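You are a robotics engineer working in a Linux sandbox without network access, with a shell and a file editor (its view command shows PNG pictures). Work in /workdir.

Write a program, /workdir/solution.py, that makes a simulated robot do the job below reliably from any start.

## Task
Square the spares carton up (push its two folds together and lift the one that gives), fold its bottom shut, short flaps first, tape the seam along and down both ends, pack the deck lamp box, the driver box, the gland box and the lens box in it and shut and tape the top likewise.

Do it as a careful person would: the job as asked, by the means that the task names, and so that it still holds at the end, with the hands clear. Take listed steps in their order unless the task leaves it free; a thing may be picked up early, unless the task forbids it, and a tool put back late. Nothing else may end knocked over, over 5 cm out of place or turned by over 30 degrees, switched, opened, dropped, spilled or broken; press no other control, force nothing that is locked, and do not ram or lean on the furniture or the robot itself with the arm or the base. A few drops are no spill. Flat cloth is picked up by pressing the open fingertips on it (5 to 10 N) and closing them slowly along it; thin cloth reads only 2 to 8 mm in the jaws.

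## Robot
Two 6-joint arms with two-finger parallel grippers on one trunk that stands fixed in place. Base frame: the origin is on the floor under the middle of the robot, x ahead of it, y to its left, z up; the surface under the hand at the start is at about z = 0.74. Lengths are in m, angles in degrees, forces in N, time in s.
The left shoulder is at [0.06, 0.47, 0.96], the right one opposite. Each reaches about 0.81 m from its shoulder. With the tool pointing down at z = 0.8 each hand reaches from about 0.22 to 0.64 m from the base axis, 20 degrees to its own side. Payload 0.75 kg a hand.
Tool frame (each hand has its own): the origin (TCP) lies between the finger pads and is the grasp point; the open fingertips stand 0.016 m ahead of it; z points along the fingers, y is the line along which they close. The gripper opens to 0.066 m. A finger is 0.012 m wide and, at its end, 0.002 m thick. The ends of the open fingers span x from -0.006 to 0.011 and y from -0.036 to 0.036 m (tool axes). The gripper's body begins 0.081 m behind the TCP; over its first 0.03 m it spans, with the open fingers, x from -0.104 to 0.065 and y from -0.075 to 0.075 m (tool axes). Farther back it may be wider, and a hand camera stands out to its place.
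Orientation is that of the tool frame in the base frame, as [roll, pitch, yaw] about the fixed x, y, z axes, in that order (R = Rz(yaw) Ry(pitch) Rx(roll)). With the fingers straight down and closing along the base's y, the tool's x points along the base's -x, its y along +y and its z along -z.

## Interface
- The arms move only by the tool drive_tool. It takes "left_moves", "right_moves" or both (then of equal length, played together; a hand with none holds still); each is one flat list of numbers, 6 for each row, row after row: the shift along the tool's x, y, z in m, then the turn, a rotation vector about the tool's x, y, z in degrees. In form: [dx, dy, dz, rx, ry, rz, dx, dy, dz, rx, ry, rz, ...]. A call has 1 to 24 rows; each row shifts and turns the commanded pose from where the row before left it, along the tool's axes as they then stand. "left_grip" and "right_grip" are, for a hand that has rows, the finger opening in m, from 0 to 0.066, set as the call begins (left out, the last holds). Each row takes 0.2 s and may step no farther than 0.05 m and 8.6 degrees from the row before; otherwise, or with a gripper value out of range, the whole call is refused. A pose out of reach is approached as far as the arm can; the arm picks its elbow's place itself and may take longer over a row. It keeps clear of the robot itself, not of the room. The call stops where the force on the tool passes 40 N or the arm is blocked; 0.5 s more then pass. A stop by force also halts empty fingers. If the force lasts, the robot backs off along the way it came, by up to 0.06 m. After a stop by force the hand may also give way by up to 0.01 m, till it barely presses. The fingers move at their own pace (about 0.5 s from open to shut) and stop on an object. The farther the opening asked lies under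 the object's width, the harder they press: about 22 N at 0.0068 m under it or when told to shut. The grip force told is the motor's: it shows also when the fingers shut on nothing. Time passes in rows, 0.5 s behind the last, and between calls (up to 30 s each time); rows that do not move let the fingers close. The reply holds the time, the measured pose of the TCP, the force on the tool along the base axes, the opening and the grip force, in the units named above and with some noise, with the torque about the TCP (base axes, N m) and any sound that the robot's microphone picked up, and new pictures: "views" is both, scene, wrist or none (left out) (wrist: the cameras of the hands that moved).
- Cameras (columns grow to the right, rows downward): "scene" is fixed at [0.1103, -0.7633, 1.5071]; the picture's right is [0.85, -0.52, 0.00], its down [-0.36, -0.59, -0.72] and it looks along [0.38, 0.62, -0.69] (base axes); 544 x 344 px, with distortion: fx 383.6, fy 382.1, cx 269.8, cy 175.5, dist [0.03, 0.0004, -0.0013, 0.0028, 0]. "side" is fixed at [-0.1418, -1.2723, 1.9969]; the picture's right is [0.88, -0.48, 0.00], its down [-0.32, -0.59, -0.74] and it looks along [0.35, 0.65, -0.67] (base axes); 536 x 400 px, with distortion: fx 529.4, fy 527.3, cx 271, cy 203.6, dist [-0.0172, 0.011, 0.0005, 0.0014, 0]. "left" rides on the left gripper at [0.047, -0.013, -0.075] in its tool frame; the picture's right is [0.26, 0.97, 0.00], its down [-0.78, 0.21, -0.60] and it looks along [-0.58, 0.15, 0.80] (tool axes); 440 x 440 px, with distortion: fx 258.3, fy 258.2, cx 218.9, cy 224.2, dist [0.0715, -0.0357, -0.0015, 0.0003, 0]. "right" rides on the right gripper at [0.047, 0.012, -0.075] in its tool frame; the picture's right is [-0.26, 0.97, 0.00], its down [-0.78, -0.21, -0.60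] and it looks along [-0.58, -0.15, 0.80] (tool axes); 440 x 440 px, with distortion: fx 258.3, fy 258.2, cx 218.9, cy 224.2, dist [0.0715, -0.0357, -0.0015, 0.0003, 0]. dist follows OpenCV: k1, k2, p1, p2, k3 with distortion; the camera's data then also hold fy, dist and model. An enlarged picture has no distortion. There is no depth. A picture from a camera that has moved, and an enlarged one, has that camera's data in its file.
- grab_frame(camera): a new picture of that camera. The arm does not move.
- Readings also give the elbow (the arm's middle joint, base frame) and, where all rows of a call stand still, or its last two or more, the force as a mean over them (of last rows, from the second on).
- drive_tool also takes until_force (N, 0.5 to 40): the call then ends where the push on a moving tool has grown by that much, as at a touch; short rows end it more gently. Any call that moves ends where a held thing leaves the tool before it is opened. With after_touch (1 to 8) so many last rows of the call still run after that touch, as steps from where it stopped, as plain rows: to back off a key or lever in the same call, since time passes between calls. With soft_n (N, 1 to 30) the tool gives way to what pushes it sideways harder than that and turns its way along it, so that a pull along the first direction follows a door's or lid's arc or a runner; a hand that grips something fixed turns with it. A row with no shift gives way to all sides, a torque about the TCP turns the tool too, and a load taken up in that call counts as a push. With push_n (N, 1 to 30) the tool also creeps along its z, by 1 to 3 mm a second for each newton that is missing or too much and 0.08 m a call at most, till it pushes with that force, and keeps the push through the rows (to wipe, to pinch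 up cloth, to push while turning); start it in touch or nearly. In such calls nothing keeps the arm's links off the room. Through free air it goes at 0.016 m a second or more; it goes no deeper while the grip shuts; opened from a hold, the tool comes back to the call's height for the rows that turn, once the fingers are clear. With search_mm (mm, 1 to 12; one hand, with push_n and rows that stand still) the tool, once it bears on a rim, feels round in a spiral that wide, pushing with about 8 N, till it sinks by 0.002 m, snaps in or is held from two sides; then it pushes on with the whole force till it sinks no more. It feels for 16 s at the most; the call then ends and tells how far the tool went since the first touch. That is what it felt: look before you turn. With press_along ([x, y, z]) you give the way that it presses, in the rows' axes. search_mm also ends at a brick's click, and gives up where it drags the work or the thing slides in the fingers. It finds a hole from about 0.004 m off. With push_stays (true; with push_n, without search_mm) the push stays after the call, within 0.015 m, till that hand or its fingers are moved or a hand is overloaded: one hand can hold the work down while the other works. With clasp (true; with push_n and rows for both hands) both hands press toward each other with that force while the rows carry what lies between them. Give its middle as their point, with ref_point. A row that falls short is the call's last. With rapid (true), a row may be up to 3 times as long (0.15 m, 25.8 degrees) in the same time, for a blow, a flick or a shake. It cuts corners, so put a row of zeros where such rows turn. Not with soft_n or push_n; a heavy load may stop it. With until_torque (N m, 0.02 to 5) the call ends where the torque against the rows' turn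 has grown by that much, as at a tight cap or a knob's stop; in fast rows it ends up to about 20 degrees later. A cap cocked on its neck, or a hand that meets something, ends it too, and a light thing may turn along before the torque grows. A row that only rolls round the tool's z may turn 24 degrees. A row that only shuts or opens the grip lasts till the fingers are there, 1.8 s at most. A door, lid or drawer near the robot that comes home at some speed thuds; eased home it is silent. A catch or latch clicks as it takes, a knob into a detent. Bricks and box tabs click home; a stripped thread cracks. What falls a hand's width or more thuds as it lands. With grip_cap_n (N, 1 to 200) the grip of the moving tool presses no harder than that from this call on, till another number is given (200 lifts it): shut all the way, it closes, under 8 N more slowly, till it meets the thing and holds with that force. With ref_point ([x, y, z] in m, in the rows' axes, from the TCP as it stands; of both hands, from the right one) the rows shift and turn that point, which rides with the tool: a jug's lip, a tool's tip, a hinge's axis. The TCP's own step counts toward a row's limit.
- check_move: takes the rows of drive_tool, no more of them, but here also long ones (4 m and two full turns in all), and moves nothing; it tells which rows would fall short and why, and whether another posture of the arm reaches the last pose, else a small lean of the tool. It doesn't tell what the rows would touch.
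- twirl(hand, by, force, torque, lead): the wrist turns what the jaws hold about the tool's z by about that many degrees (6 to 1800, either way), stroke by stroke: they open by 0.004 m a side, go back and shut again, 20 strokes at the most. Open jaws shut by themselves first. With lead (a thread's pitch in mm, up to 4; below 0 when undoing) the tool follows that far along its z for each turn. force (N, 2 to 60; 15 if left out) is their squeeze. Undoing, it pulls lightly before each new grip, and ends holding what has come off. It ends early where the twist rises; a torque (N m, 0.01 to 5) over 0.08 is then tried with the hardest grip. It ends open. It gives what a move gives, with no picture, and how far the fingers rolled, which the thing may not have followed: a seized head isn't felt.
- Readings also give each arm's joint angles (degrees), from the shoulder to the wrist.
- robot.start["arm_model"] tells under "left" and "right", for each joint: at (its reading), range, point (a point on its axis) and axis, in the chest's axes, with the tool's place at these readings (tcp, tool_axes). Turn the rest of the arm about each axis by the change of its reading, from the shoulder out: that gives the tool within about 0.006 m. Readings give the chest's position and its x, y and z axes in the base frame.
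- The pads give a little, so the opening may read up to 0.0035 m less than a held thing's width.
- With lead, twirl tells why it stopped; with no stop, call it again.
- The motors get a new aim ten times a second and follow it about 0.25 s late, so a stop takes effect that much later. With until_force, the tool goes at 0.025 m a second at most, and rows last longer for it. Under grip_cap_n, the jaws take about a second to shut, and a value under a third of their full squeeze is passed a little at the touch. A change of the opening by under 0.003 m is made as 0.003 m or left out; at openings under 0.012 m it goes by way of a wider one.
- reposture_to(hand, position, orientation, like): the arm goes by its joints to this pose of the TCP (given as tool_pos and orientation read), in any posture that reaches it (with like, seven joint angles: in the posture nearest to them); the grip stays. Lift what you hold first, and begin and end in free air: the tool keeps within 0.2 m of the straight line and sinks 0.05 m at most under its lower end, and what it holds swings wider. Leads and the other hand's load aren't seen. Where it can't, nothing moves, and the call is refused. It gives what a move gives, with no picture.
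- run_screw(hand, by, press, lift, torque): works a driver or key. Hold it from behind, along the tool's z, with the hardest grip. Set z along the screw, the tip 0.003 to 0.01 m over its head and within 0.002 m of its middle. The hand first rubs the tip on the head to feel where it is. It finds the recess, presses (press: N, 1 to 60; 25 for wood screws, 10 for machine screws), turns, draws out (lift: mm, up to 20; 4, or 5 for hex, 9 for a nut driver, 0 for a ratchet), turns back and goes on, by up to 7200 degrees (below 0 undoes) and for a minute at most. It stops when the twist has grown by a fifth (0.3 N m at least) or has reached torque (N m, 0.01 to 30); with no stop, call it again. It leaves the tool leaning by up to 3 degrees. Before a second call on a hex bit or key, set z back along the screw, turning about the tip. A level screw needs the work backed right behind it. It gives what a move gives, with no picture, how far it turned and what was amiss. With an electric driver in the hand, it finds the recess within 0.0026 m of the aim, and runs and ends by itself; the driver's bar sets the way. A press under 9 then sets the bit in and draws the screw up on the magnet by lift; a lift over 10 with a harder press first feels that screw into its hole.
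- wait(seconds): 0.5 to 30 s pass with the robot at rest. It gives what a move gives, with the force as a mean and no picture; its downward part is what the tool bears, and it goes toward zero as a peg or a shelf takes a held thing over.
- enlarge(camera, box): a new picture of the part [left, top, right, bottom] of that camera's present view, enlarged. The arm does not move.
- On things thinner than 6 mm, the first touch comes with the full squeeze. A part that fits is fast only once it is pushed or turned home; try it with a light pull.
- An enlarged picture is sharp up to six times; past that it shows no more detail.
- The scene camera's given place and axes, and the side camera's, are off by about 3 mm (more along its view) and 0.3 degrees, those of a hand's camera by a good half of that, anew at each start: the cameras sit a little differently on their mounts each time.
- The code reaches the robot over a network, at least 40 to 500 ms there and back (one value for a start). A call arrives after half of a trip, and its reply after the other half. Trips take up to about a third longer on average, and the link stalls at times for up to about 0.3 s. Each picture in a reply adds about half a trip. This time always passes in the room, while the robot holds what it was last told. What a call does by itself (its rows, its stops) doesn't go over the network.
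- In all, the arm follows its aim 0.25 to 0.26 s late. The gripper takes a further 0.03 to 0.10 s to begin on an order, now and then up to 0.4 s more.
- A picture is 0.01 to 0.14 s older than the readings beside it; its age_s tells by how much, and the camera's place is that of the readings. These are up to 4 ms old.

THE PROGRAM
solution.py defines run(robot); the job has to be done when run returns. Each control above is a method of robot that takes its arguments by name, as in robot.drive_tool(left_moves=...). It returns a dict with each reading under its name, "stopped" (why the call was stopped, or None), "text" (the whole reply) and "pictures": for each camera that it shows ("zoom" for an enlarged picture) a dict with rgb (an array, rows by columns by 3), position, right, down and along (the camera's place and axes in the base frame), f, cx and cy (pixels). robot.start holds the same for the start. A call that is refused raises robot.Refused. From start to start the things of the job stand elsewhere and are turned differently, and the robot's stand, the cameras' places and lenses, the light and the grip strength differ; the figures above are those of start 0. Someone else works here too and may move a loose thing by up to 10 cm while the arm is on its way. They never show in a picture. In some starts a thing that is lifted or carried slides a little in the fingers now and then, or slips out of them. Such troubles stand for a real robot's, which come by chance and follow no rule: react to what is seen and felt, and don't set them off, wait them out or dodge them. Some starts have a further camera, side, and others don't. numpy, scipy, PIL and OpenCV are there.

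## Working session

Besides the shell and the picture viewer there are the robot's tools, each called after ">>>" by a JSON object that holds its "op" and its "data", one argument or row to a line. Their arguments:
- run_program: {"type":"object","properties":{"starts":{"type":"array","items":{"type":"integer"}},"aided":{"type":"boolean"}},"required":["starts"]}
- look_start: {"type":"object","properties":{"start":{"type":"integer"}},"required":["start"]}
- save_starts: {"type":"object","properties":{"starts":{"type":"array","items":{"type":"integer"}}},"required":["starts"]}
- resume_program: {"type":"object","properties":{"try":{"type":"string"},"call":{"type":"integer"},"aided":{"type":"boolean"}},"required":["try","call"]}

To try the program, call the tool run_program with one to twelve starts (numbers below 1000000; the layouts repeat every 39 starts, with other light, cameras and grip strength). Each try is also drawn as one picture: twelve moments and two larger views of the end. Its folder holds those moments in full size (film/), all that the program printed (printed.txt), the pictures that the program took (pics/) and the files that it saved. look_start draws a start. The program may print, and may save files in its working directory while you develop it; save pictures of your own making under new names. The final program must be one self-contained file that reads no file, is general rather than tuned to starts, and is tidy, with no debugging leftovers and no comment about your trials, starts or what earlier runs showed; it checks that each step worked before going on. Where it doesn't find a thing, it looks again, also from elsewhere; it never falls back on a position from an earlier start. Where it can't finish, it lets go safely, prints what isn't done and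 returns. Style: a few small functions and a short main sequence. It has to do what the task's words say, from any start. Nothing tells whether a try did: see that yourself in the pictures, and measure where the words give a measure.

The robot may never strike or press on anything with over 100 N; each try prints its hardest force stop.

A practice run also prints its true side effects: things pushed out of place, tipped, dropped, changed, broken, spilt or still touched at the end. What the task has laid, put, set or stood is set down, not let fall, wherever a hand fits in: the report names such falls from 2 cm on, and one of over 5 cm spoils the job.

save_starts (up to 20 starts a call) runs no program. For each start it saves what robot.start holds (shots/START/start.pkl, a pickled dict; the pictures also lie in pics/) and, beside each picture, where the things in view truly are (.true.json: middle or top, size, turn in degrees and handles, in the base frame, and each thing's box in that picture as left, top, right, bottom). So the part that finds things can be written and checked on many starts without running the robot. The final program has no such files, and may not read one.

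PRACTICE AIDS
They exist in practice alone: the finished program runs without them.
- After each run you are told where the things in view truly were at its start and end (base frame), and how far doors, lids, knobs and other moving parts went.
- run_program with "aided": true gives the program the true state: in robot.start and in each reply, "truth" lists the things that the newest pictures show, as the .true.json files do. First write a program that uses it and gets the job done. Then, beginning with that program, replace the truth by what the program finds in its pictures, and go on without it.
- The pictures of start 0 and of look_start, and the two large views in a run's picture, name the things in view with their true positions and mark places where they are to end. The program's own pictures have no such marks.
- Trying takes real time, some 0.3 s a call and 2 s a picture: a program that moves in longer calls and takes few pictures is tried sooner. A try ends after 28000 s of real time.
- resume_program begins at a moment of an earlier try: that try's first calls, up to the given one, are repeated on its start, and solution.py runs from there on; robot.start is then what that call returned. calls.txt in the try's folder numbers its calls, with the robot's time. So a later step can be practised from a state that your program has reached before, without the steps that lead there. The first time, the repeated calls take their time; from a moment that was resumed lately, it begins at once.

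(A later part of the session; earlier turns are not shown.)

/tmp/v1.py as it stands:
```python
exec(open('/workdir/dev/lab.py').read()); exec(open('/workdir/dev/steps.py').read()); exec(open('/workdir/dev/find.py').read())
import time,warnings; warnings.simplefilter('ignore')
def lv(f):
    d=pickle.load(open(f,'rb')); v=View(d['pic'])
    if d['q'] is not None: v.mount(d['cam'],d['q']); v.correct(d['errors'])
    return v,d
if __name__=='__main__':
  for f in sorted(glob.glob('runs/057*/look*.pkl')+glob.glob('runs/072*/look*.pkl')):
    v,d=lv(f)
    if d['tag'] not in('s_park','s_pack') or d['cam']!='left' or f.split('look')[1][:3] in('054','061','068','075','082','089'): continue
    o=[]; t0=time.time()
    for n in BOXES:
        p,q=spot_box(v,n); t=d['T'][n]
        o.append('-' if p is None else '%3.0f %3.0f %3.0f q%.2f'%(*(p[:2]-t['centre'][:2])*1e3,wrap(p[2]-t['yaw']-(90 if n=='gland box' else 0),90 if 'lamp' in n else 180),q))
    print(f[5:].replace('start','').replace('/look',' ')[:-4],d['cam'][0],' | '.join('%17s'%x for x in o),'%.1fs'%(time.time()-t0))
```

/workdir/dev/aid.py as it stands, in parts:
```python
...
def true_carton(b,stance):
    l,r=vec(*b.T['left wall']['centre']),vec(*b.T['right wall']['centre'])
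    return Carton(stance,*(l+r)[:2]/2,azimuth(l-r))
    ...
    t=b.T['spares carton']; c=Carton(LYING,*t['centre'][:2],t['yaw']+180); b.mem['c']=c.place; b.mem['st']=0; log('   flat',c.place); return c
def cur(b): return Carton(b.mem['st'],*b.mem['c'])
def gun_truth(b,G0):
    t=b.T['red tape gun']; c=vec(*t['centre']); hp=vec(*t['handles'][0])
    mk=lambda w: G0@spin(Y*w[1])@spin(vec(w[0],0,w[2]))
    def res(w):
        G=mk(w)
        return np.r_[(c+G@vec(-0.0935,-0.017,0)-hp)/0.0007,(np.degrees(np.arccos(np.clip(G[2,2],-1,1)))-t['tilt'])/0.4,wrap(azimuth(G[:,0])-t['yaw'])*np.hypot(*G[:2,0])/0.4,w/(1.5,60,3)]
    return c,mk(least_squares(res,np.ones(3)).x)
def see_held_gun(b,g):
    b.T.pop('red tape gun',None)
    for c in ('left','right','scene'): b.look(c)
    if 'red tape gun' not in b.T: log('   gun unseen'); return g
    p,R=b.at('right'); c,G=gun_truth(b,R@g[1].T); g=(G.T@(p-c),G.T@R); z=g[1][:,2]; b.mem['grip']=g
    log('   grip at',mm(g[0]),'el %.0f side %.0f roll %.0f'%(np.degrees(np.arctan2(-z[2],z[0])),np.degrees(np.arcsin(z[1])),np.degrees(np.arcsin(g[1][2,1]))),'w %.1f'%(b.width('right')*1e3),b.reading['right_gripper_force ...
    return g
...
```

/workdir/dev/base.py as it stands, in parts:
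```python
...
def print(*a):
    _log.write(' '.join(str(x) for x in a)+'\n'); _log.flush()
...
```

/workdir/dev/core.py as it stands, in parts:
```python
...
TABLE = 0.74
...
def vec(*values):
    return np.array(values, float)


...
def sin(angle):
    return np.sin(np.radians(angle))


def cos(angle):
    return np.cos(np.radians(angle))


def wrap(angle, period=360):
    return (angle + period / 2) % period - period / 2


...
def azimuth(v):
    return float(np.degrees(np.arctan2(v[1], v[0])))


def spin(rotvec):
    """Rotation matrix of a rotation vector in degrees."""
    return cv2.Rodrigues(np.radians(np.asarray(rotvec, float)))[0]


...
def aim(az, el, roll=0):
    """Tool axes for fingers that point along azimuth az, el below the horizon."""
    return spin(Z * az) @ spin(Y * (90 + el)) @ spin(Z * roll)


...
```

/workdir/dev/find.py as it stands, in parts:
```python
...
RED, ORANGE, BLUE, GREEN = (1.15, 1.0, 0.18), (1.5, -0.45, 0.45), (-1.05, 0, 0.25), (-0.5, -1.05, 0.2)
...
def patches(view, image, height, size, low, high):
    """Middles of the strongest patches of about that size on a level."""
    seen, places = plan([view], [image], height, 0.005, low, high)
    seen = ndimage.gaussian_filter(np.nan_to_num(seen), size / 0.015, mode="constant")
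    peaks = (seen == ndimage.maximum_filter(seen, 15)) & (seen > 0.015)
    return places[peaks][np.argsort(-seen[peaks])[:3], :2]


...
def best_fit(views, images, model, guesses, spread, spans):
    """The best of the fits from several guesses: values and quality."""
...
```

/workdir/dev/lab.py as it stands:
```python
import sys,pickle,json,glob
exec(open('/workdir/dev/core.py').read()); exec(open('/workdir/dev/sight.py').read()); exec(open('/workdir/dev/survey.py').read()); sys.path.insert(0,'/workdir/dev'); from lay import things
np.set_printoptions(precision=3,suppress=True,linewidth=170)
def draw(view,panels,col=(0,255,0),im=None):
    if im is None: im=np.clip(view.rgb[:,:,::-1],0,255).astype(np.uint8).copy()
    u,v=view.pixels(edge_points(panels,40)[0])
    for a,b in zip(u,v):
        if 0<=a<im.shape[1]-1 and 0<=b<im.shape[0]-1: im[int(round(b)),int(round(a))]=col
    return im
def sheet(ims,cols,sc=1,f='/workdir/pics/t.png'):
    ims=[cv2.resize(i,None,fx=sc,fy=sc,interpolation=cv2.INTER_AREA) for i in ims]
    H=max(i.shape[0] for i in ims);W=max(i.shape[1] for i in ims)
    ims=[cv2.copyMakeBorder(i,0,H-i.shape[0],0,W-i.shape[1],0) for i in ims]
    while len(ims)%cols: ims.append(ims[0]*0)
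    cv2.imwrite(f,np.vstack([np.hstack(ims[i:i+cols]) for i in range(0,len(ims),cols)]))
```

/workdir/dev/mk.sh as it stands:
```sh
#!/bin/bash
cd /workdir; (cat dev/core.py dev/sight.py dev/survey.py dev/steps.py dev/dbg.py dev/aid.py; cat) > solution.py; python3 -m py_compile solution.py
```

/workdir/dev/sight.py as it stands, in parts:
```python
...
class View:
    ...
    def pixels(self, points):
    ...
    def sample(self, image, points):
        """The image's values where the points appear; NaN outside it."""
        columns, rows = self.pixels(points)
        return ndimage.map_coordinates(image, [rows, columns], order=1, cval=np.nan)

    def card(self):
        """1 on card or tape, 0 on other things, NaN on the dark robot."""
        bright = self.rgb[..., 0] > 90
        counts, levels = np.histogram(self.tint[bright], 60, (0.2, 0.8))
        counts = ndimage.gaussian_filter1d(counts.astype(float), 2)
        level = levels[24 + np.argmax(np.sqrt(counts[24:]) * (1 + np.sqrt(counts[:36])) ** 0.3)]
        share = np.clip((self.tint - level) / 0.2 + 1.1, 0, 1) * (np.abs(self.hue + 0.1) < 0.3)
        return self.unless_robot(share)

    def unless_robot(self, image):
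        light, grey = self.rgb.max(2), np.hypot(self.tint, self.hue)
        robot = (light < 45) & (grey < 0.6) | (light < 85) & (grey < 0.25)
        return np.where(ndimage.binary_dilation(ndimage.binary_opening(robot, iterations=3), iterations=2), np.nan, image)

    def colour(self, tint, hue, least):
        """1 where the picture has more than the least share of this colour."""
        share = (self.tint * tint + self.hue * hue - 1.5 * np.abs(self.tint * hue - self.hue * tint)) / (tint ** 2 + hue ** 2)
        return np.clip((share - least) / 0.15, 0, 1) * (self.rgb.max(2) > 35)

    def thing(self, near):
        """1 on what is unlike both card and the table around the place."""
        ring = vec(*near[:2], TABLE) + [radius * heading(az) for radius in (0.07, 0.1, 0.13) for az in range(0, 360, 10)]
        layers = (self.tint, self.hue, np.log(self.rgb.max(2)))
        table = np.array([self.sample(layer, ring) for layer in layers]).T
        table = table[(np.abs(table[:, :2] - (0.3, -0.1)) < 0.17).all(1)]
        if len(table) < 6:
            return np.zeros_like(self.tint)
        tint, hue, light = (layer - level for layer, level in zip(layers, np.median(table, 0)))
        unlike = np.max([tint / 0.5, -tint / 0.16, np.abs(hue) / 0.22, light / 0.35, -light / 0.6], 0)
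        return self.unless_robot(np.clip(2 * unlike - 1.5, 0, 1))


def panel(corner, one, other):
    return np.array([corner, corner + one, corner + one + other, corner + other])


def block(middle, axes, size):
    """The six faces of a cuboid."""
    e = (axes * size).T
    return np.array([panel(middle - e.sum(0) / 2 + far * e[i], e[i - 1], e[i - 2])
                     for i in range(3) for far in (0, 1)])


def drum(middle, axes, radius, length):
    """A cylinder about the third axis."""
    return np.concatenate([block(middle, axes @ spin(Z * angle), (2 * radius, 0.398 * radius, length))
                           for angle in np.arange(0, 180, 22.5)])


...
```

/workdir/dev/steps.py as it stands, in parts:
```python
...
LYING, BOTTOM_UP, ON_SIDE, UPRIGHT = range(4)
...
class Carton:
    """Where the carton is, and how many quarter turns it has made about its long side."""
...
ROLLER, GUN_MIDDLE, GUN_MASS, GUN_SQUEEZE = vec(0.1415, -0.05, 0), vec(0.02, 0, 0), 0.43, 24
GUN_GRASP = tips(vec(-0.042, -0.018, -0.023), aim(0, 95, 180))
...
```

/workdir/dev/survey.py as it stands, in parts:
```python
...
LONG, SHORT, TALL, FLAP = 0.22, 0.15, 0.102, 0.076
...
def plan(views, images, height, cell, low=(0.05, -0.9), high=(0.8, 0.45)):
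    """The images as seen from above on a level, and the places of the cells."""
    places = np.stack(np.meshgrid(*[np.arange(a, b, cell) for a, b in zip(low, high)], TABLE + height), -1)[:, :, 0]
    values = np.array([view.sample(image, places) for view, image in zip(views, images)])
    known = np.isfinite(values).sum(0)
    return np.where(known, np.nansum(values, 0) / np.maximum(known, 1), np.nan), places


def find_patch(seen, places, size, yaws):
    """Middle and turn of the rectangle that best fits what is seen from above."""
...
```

View /workdir/pics/t.png

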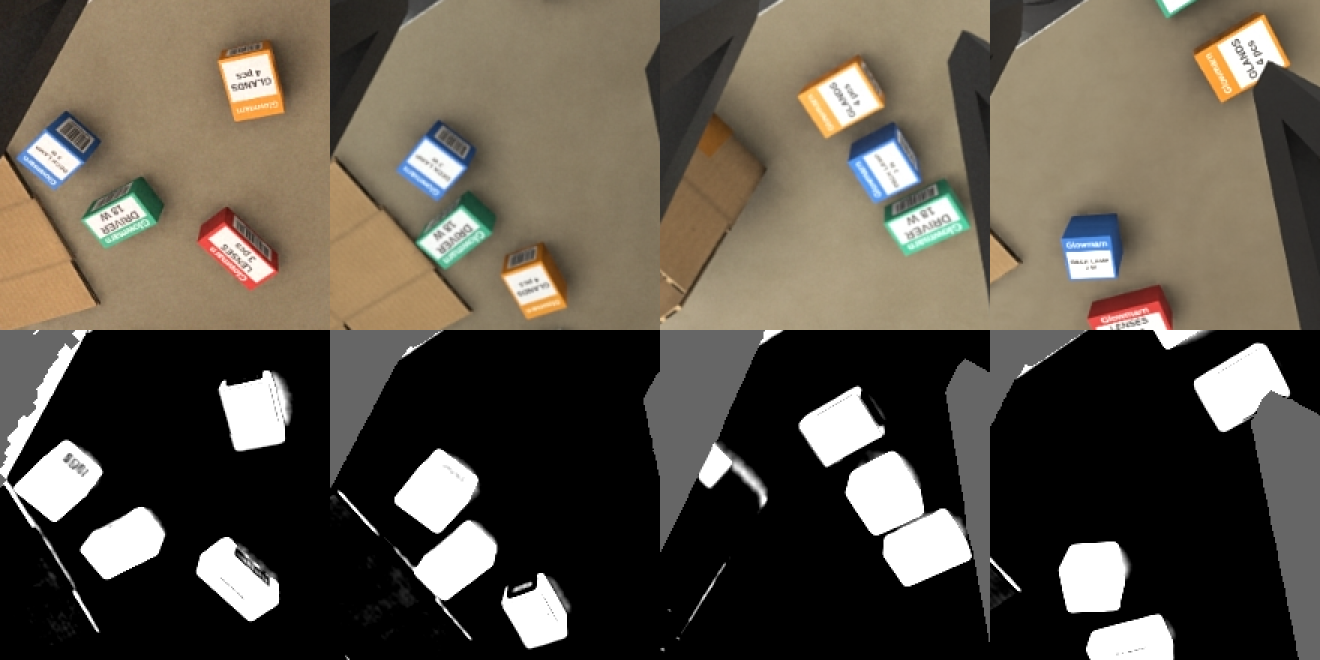

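```bash
cd /workdir; python3 - <<'E'
s=open('dev/sight.py').read()
s=s.replace(", light / 0.35, -light / 0.6], 0)",", light / 0.35], 0)")
s=s.replace('''    def card(self):''','''    def hide(self, panels):
        """Black out what these panels cover."""
        cover = np.zeros(self.tint.shape, np.uint8)
        cv2.fillConvexPoly(cover, cv2.convexHull(np.column_stack(self.pixels(panels.reshape(-1, 3))).astype(np.int32)), 1)
        self.rgb[cover > 0], self.tint[cover > 0], self.hue[cover > 0] = 2, 0, 0

    def card(self):''')
open('dev/sight.py','w').write(s)
E
cat >> dev/find.py <<'E'


def gun_model(middle, axes):
    return np.concatenate([drum(middle + axes @ vec(0.034, 0.0095, 0), axes, 0.053, 0.05),
                           block(middle + axes @ vec(-0.089, -0.018, 0), axes, (0.129, 0.022, 0.034))])


def spot_gun(view):
    """Middle and axes of the tape gun on the table."""
    def model(place):
        return gun_model(vec(*place[:2], TABLE + 0.029), spin(Z * place[2]))

    colours = np.maximum(view.colour(*RED), view.colour(*ORANGE))
    for near in patches(view, colours, 0.04, 0.1, (0.18, -0.9), (0.72, -0.3)):
        image = view.thing(near)

        def handle(yaw):
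            points = vec(*near, TABLE + 0.04) + np.linspace((-0.18, -0.027, 0), (-0.075, -0.027, 0), 12) @ spin(Z * yaw).T
            return np.nansum(view.sample(colours + 0.3 * image, points))

        yaw = max(range(0, 360, 4), key=handle)
        guess = vec(*near, yaw) - spin(Z * yaw) @ vec(0.034, 0.0095, 0)
        place, quality = best_fit([view], [image], model, [guess + (0, 0, turn) for turn in (0, 8, -8)],
                                  vec(0.02, 0.02, 15), (20, 12, 8, 5, 4))
        if quality > 0.6:
            return place, quality
    return None, 0


def held_gun(views, tool):
    """The tool's pose on the gun that it holds."""
    def grasp(values):
        return GUN_GRASP[0] + values[:3], spin(Z * values[4]) @ aim(0, 95 + values[3], 180)

    def model(values):
        at, turn = grasp(values)
        axes = tool[1] @ turn.T
        return gun_model(tool[0] - axes @ at, axes)

    images = [view.unless_robot(np.maximum(view.colour(*RED), view.colour(*ORANGE))) for view in views]
    values, quality = best_fit(views, images, model, [vec(-0.004, 0, 0, el, 0) for el in (0, -20, 12, -40)],
                               vec(0.01, 0.002, 0.006, 15, 1), (60, 40, 25, 15, 9, 6))
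    return grasp(values), quality


def carton_model(stance, values):
    """Place, shear and the angles of the short and the long flaps give the carton's faces."""
    c = Carton(stance, *values[:3])
    axes = np.column_stack([c.along, c.across, Z + sin(values[3]) * c.along])
    if stance in (LYING, ON_SIDE):
        width = 0.254 if stance == LYING else 0.179
        return block(c.at(0.076 * sin(values[3]), width / 2 - 0.127, 0.0775), axes, (0.229, width, 0.155))
    flaps = [panel(c.at(0, 0, c.rim) + out * far - side * half, 2 * half * side, FLAP * (Z * cos(angle) - out * sin(angle)))
             for (out, far, side, half), angle in zip([(end * c.along, 0.113, c.across, 0.074) for end in (1, -1)]
                                                      + [(end * c.across, 0.077, c.along, 0.112) for end in (1, -1)], values[4:])]
    return np.concatenate([block(c.at(0, 0, c.rim / 2 + 0.001), axes, (0.229, 0.155, c.rim + 0.002)), flaps])


def spot_carton(views, carton, short, long):
    """Values of the carton's model that fit the views, and how well."""
    images = [view.card() for view in views]
    spread = vec(0.03, 0.03, 10, 8 if carton.stance == LYING else 0.01, 6, 6, 12, 12)
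    rough = find_patch(*plan(views, images, 0.08, 0.01), (0.25, 0.19), np.arange(-40, 41, 10) + carton.az)
    return best_fit(views, images, lambda values: carton_model(carton.stance, values),
                    [vec(*place, 0, short, short, long, long) for place in (carton.place, rough)], spread, (40, 28, 18, 12, 8, 5, 4))
E
cat > /tmp/v3.py <<'E'
exec(open('/tmp/v1.py').read().split("if __name__")[0]); exec(open('/workdir/dev/aid.py').read().split('def see_held_gun')[0].split('def cur(b)')[1].split('\n',1)[1])
class B: pass
fs=sorted(glob.glob('runs/0[5-9]*/look*.pkl')); L=[(f,)+lv(f) for f in fs]
mm=lambda v:str(np.round(np.array(v)*1e3).astype(int).tolist())
for i,(f,v,d) in enumerate(L):
    if d['cam']!='right' or 'red tape gun' not in d['T'] or d['tag'] in('s_cal',): continue
    t=d['T']['red tape gun']; t0=time.time(); name=f[5:].replace('start','').replace('/look',' ')[:-4]
    if t['centre'][2]<0.78:
        if d['hands']['right'][0][1]>-0.45: continue
        p,q=spot_gun(v); print(name,'lying',None if p is None else (mm(p[:2]-t['centre'][:2]),round(wrap(p[2]-t['yaw']),1),round(q,2)),'%.1fs'%(time.time()-t0))
    elif L[i-1][2]['cam']=='left' and L[i+1][2]['cam']=='scene':
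        b=B(); b.T=L[i+1][2]['T']; p,R=d['hands']['right']; c,G=gun_truth(b,R@GUN_GRASP[1].T); g=(G.T@(p-c),G.T@R)
        el=lambda g:np.degrees(np.arctan2(-g[1][2,2],g[1][0,2])); rol=lambda g:p+R@g[1].T@(ROLLER-g[0])
        o=[]
        for vs in ([v],[v,L[i-1][1]]):
            h,q=held_gun(vs,(p,R)); o.append('%s el%.0f q%.2f roller %s'%(mm(h[0]),el(h),q,mm(G.T@(rol(h)-rol(g)))))
        print(name,'true',mm(g[0]),'el%.0f tw%.0f'%(el(g),np.degrees(np.arcsin(g[1][0,1]))),'|',' | '.join(o),'%.1fs'%(time.time()-t0))
E
python3 /tmp/v3.py
```

```text
057_24 155 lying None 0.5s
057_24 166 true [-48, -21, -15] el47 tw1 | [-101, -19, 1] el49 q0.45 roller [53, 0, -4] | [-101, -19, 1] el49 q0.45 roller [53, 0, -4] 10.3s
057_35 160 lying None 0.5s
057_35 172 true [-52, -19, -8] el62 tw-1 | [-66, -18, 5] el67 q0.65 roller [13, -5, 3] | [-66, -18, 5] el67 q0.65 roller [13, -5, 3] 8.7s
062_24 035 lying ('[6, 3]', np.float64(-0.1), np.float64(0.91)) 0.4s
062_24 044 true [-49, -19, -13] el43 tw-0 | [-52, -19, -5] el49 q0.91 roller [1, -2, 10] | [-52, -19, -5] el49 q0.91 roller [1, -2, 10] 4.5s
062_24 050 true [-40, -16, -10] el101 tw0 | [-29, -19, 8] el96 q0.38 roller [-13, 1, -34] | [-29, -19, 8] el96 q0.38 roller [-13, 1, -34] 8.3s
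062_24 054 true [-45, -16, -10] el101 tw0 | [-43, -18, 0] el105 q0.53 roller [-3, -1, 2] | [-43, -18, 0] el105 q0.53 roller [-3, -1, 2] 8.9s
062_24 064 lying ('[7, 3]', np.float64(-0.4), np.float64(0.92)) 0.4s
063_35 033 lying ('[11, 3]', np.float64(-0.5), np.float64(0.89)) 1.0s
063_35 046 true [-51, -16, -7] el109 tw-0 | [-51, -18, 2] el112 q0.40 roller [-1, -4, 0] | [-50, -18, 2] el111 q0.43 roller [-2, -4, -1] 8.1s
063_35 057 lying ('[11, 3]', np.float64(-0.3), np.float64(0.9)) 0.3s
064_24 158 lying None 0.5s
064_24 172 true [-47, -16, -10] el79 tw1 | [-53, -19, 4] el94 q0.54 roller [0, -4, 36] | [-53, -19, 4] el94 q0.54 roller [0, -4, 36] 7.6s
064_24 204 lying ('[6, 1]', np.float64(0.5), np.float64(0.93)) 0.4s
065_24 158 lying None 0.5s
065_24 172 true [-46, -16, -7] el98 tw1 | [-42, -18, 2] el100 q0.50 roller [-4, 3, -1] | [-42, -18, 2] el100 q0.50 roller [-4, 3, -1] 7.9s
065_24 206 lying ('[6, 4]', np.float64(-0.2), np.float64(0.92)) 0.3s
069_24 172 true [-45, -16, -8] el96 tw1 | [-41, -19, 2] el98 q0.44 roller [-3, 4, -6] | [-41, -19, 2] el98 q0.44 roller [-3, 4, -6] 8.5s
071_24 158 lying ('[6, 1]', np.float64(-0.3), np.float64(0.92)) 0.4s
071_24 172 true [-46, -18, -9] el97 tw1 | [-41, -18, 2] el99 q0.39 roller [-5, 3, -6] | [-47, -18, 2] el99 q0.49 roller [1, 2, -6] 8.6s
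071_24 198 true [-44, -19, -8] el98 tw0 | [-39, -19, 1] el97 q0.42 roller [-5, 0, -11] | [-37, -19, -3] el80 q0.30 roller [-14, 0, -57] 7.4s
071_24 229 true [-41, -22, -8] el99 tw11 | [-37, -18, 2] el102 q0.62 roller [-3, 1, 1] | [-37, -18, 2] el102 q0.62 roller [-3, 1, 1] 8.0s
071_24 235 true [-40, -22, -8] el98 tw14 | [-38, -18, 1] el104 q0.69 roller [-1, 5, 9] | [-38, -18, 1] el104 q0.69 roller [-1, 5, 9] 8.0s
071_24 241 true [-40, -23, -7] el99 tw17 | [-33, -18, 3] el97 q0.68 roller [-6, 5, -15] | [-33, -18, 3] el97 q0.68 roller [-6, 5, -15] 9.0s
072_24 158 lying ('[7, 0]', np.float64(-0.3), np.float64(0.92)) 0.4s
072_24 172 true [-46, -17, -9] el95 tw1 | [-41, -18, 2] el96 q0.46 roller [-4, 3, -9] | [-46, -18, 2] el97 q0.50 roller [1, 2, -6] 7.6s
072_24 186 true [-43, -19, -7] el96 tw0 | [-39, -19, 1] el94 q0.44 roller [-4, -1, -14] | [-37, -19, 1] el82 q0.30 roller [-12, 1, -53] 7.1s
072_24 201 true [-41, -23, -7] el97 tw10 | [-37, -18, 2] el101 q0.64 roller [-3, 1, 1] | [-37, -18, 2] el101 q0.64 roller [-3, 1, 1] 6.9s
072_24 205 true [-40, -23, -7] el97 tw13 | [-44, -18, 2] el108 q0.66 roller [2, 7, 27] | [-44, -18, 2] el108 q0.66 roller [2, 7, 27] 8.8s
072_24 209 true [-39, -23, -7] el97 tw15 | [-43, -18, 2] el108 q0.75 roller [2, 7, 24] | [-43, -18, 2] el108 q0.75 roller [2, 7, 24] 8.1s
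072_24 217 true [-45, -18, -7] el93 tw2 | [-38, -18, 1] el85 q0.45 roller [-9, 1, -33] | [-38, -18, 1] el85 q0.45 roller [-9, 1, -33] 6.4s
072_24 228 lying ('[6, 5]', np.float64(0.3), np.float64(0.92)) 0.4s
072_24 386 lying ('[7, 1]', np.float64(-0.3), np.float64(0.91)) 0.4s
072_24 400 true [-47, -17, -11] el94 tw1 | [-44, -18, -1] el95 q0.36 roller [-3, 3, -10] | [-63, -17, -4] el93 q0.53 roller [16, -1, -10] 9.9s
072_24 426 true [-45, -18, -11] el92 tw0 | [-36, -19, -2] el79 q0.47 roller [-12, 3, -51] | [-57, -19, -9] el80 q0.32 roller [9, 2, -46] 8.4s
072_24 457 true [-43, -23, -11] el93 tw10 | [-35, -19, 3] el90 q0.69 roller [-7, 5, -23] | [-35, -19, 3] el90 q0.69 roller [-7, 5, -23] 8.1s
072_24 463 true [-42, -23, -12] el93 tw11 | [-36, -18, 2] el91 q0.73 roller [-5, 4, -18] | [-36, -18, 2] el91 q0.73 roller [-5, 4, -18] 8.5s
072_24 469 true [-42, -22, -11] el93 tw14 | [-38, -18, 1] el92 q0.78 roller [-4, 3, -15] | [-38, -18, 1] el92 q0.78 roller [-4, 3, -15] 8.1s
072_24 479 true [-47, -18, -11] el88 tw2 | [-46, -18, 0] el89 q0.48 roller [-1, 4, -8] | [-46, -18, 0] el89 q0.48 roller [-1, 4, -8] 7.2s
072_24 490 lying ('[7, 5]', np.float64(0.2), np.float64(0.89)) 1.0s
```

```bash
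cd /workdir; cat > /tmp/v4.py <<'E'
exec(open('/tmp/v3.py').read().split("fs=sorted")[0])
ims=[]
for r,n in (('072_start24',172),('072_start24',426),('063_start35',46),('072_start24',158)):
    v,d=lv('runs/%s/look%03d.pkl'%(r,n)); b=B(); b.T=lv('runs/%s/look%03d.pkl'%(r,n+1))[1]['T']; p,R=d['hands']['right']
    c,G=gun_truth(b,R@GUN_GRASP[1].T if n!=158 else spin(Z*33))
    ims.append(draw(v,gun_model(c,G)[[0,1,6,7,12,13,18,19,24,25,30,31,36,37,42,43,48,49,50,51]]))
    m=v.unless_robot(np.maximum(v.colour(*RED), v.colour(*ORANGE))); ims.append(np.dstack([np.nan_to_num(m,nan=0.4)*255]*3).astype(np.uint8))
ims[6]=cv2.resize(ims[6][250:410,130:310],None,fx=2.44,fy=2.44)
sheet(ims[0::2]+ims[1::2],4,0.8)
E
python3 /tmp/v4.py
```

```text
(no output)
```

View /workdir/pics/t.png

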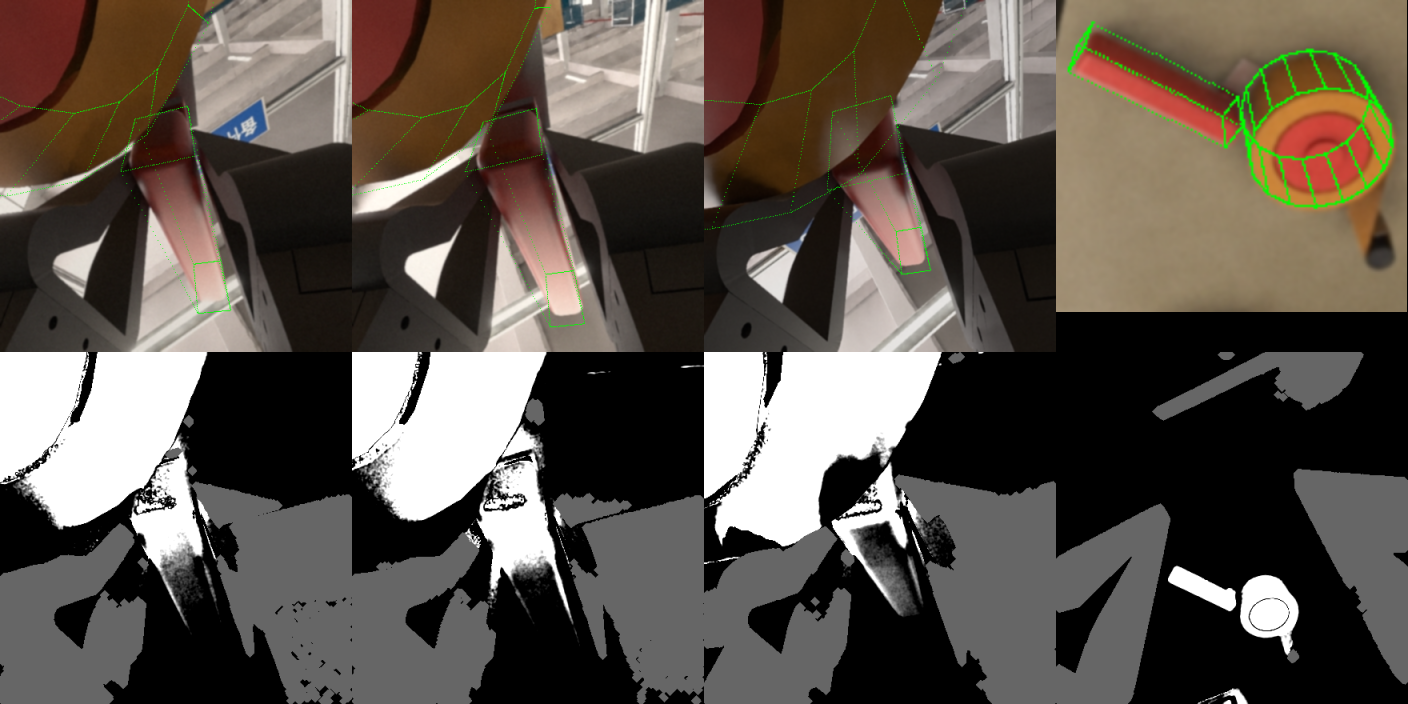

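```bash
cd /workdir; cat > /tmp/v4.py <<'E'
exec(open('/tmp/v3.py').read().split("fs=sorted")[0])
ims=[]
for r,n in (('072_start24',171),('072_start24',399),('063_start35',45),('072_start24',401)):
    v,d=lv('runs/%s/look%03d.pkl'%(r,n)); ims.append(d['pic']['rgb'][:,:,::-1].copy())
sheet(ims,4,0.7)
E
python3 /tmp/v4.py
```

```text
(no output)
```

View /workdir/pics/t.png

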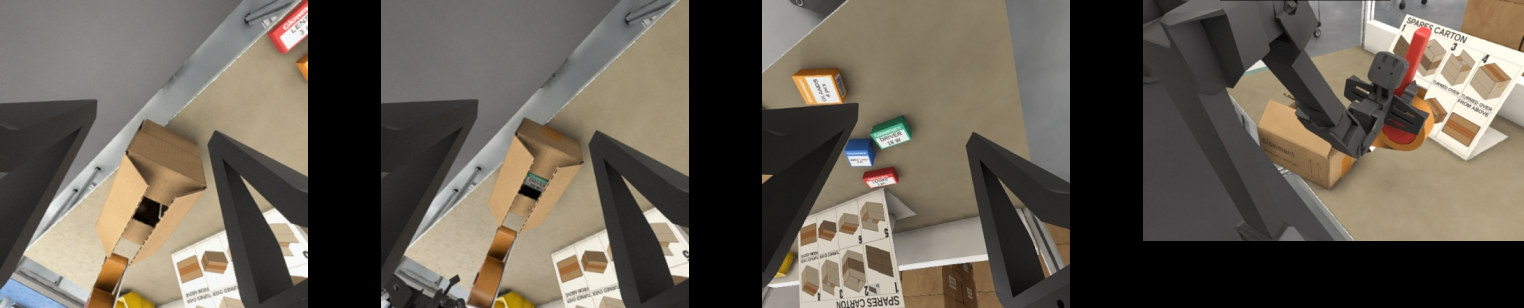

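```bash
cd /workdir; cat > /tmp/v5.py <<'E'
exec(open('/tmp/v1.py').read().split("if __name__")[0])
mm=lambda v:str(np.round(np.array(v)*1e3).astype(int).tolist())
rng=np.random.default_rng(0)
fs=sorted(sum([glob.glob('runs/%s*/look*.pkl'%a) for a in sys.argv[1:]],[])); L=[(f,)+lv(f) for f in fs]
for i,(f,v,d) in enumerate(L[:-2]):
    if [x[2]['cam'] for x in L[i:i+3]]!=['left','right','scene'] or L[i+2][2]['n']!=d['n']+2: continue
    T=L[i+2][2]['T']
    if 'red tape gun' in T and T['red tape gun']['centre'][2]>0.79 or T['left wall']['centre'][2]<0.77: continue
    l,r=vec(*T['left wall']['centre']),vec(*T['right wall']['centre']); h=l[2]-TABLE
    shut=lambda n:T[n+' flap']['now']
    st=BOTTOM_UP if h>0.11 else UPRIGHT if h<0.065 else ON_SIDE if shut('front bottom')>80 else LYING
    w=' bottom' if st==1 else ' top'; A=[shut(n+w) for n in('left','right','front','back')]
    p=vec(*(l+r)[:2]/2,azimuth(l-r)); t0=time.time(); o=[]
    for vs in ([v,L[i+1][1]],[v,L[i+1][1],L[i+2][1]]):
        x,q=spot_carton(vs,Carton(st,*(p+rng.normal(size=3)*(0.01,0.01,3))),85 if A[0]>50 else 0,90 if A[2]>80 else 45 if A[2]>20 else 0)
        o.append('%s %.1f %s q%.2f'%(mm(x[:2]-p[:2]),x[2]-p[2],x[3:].round().astype(int) if st%2 else x[3].round(),q))
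    print(f[5:].replace('start','').replace('/look',' ')[:-4],st,np.round(A).astype(int),' | '.join(o),'%.1fs'%(time.time()-t0))
E
python3 /tmp/v5.py 057 072
```

```text
057_24 100 0 [0 0 0 0] [10, 4] 0.3 -2.0 q0.88 | [8, 6] 0.2 -2.0 q0.88 1.5s
057_24 113 0 [0 0 1 0] [5, 37] 0.3 -27.0 q0.84 | [2, 44] -0.3 -32.0 q0.75 1.7s
057_24 123 0 [0 0 1 0] [5, 36] -0.7 -24.0 q0.67 | [4, 39] -0.9 -24.0 q0.65 1.9s
057_24 133 0 [0 0 1 0] [4, 39] 1.4 -1.0 q0.76 | [4, 37] 0.7 -31.0 q0.72 1.5s
057_24 151 0 [0 0 1 0] [6, 0] 1.7 27.0 q0.72 | [1, 41] 0.4 -38.0 q0.63 1.7s
057_35 105 0 [0 0 0 0] [8, 4] 0.7 -2.0 q0.95 | [6, 5] 0.6 -2.0 q0.88 0.9s
057_35 118 0 [0 0 1 0] [2, 30] 0.4 -23.0 q0.79 | [1, 43] -0.3 -32.0 q0.78 1.4s
057_35 128 0 [0 0 1 0] [7, 41] 0.1 -27.0 q0.72 | [5, 42] -0.1 -27.0 q0.71 1.6s
057_35 138 0 [0 0 1 0] [0, 32] 0.5 -28.0 q0.77 | [-3, 40] -0.1 -33.0 q0.71 1.5s
057_35 156 0 [0 0 1 0] [-1, 33] 0.7 -29.0 q0.79 | [-3, 40] -0.1 -33.0 q0.62 1.5s
072_24 232 1 [90 90 90 90] [5, 1] 0.1 [ 0 85 84 90 90] q0.88 | [5, 2] -0.0 [ 0 86 84 90 90] q0.88 1.6s
072_24 255 2 [0 0 1 1] [6, 0] 0.1 0.0 q0.91 | [6, 2] 0.1 0.0 q0.91 0.6s
072_24 269 3 [0 0 1 1] [4, 0] 0.2 [0 6 6 2 2] q0.89 | [3, 0] 0.1 [0 7 6 2 2] q0.89 1.8s
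072_24 279 3 [-1 -1  1  1] [4, 0] -0.3 [0 6 6 3 2] q0.89 | [3, 1] -0.2 [0 6 6 3 2] q0.89 1.5s
072_24 343 3 [-1 -1  1  1] [4, 1] -0.0 [0 6 6 2 1] q0.89 | [4, 1] -0.0 [0 6 6 2 2] q0.89 2.4s
072_24 353 3 [-1 -1  1  1] [5, 1] 0.4 [0 4 7 2 0] q0.85 | [4, 2] 0.1 [0 5 7 2 0] q0.83 2.4s
072_24 364 3 [84 84  0  1] [7, 0] -0.1 [ 0 85 85  0  0] q0.89 | [6, 2] -0.3 [ 0 85 85  0  0] q0.88 1.7s
072_24 382 3 [87 86 46 44] [6, 1] -0.3 [ 0 86 85 47 45] q0.89 | [5, 2] -0.4 [ 0 86 85 46 45] q0.90 1.2s
072_24 494 3 [90 90 90 90] [5, 1] -0.3 [ 0 86 85 90 90] q0.88 | [4, 2] -0.5 [ 0 86 85 90 90] q0.90 1.5s
```

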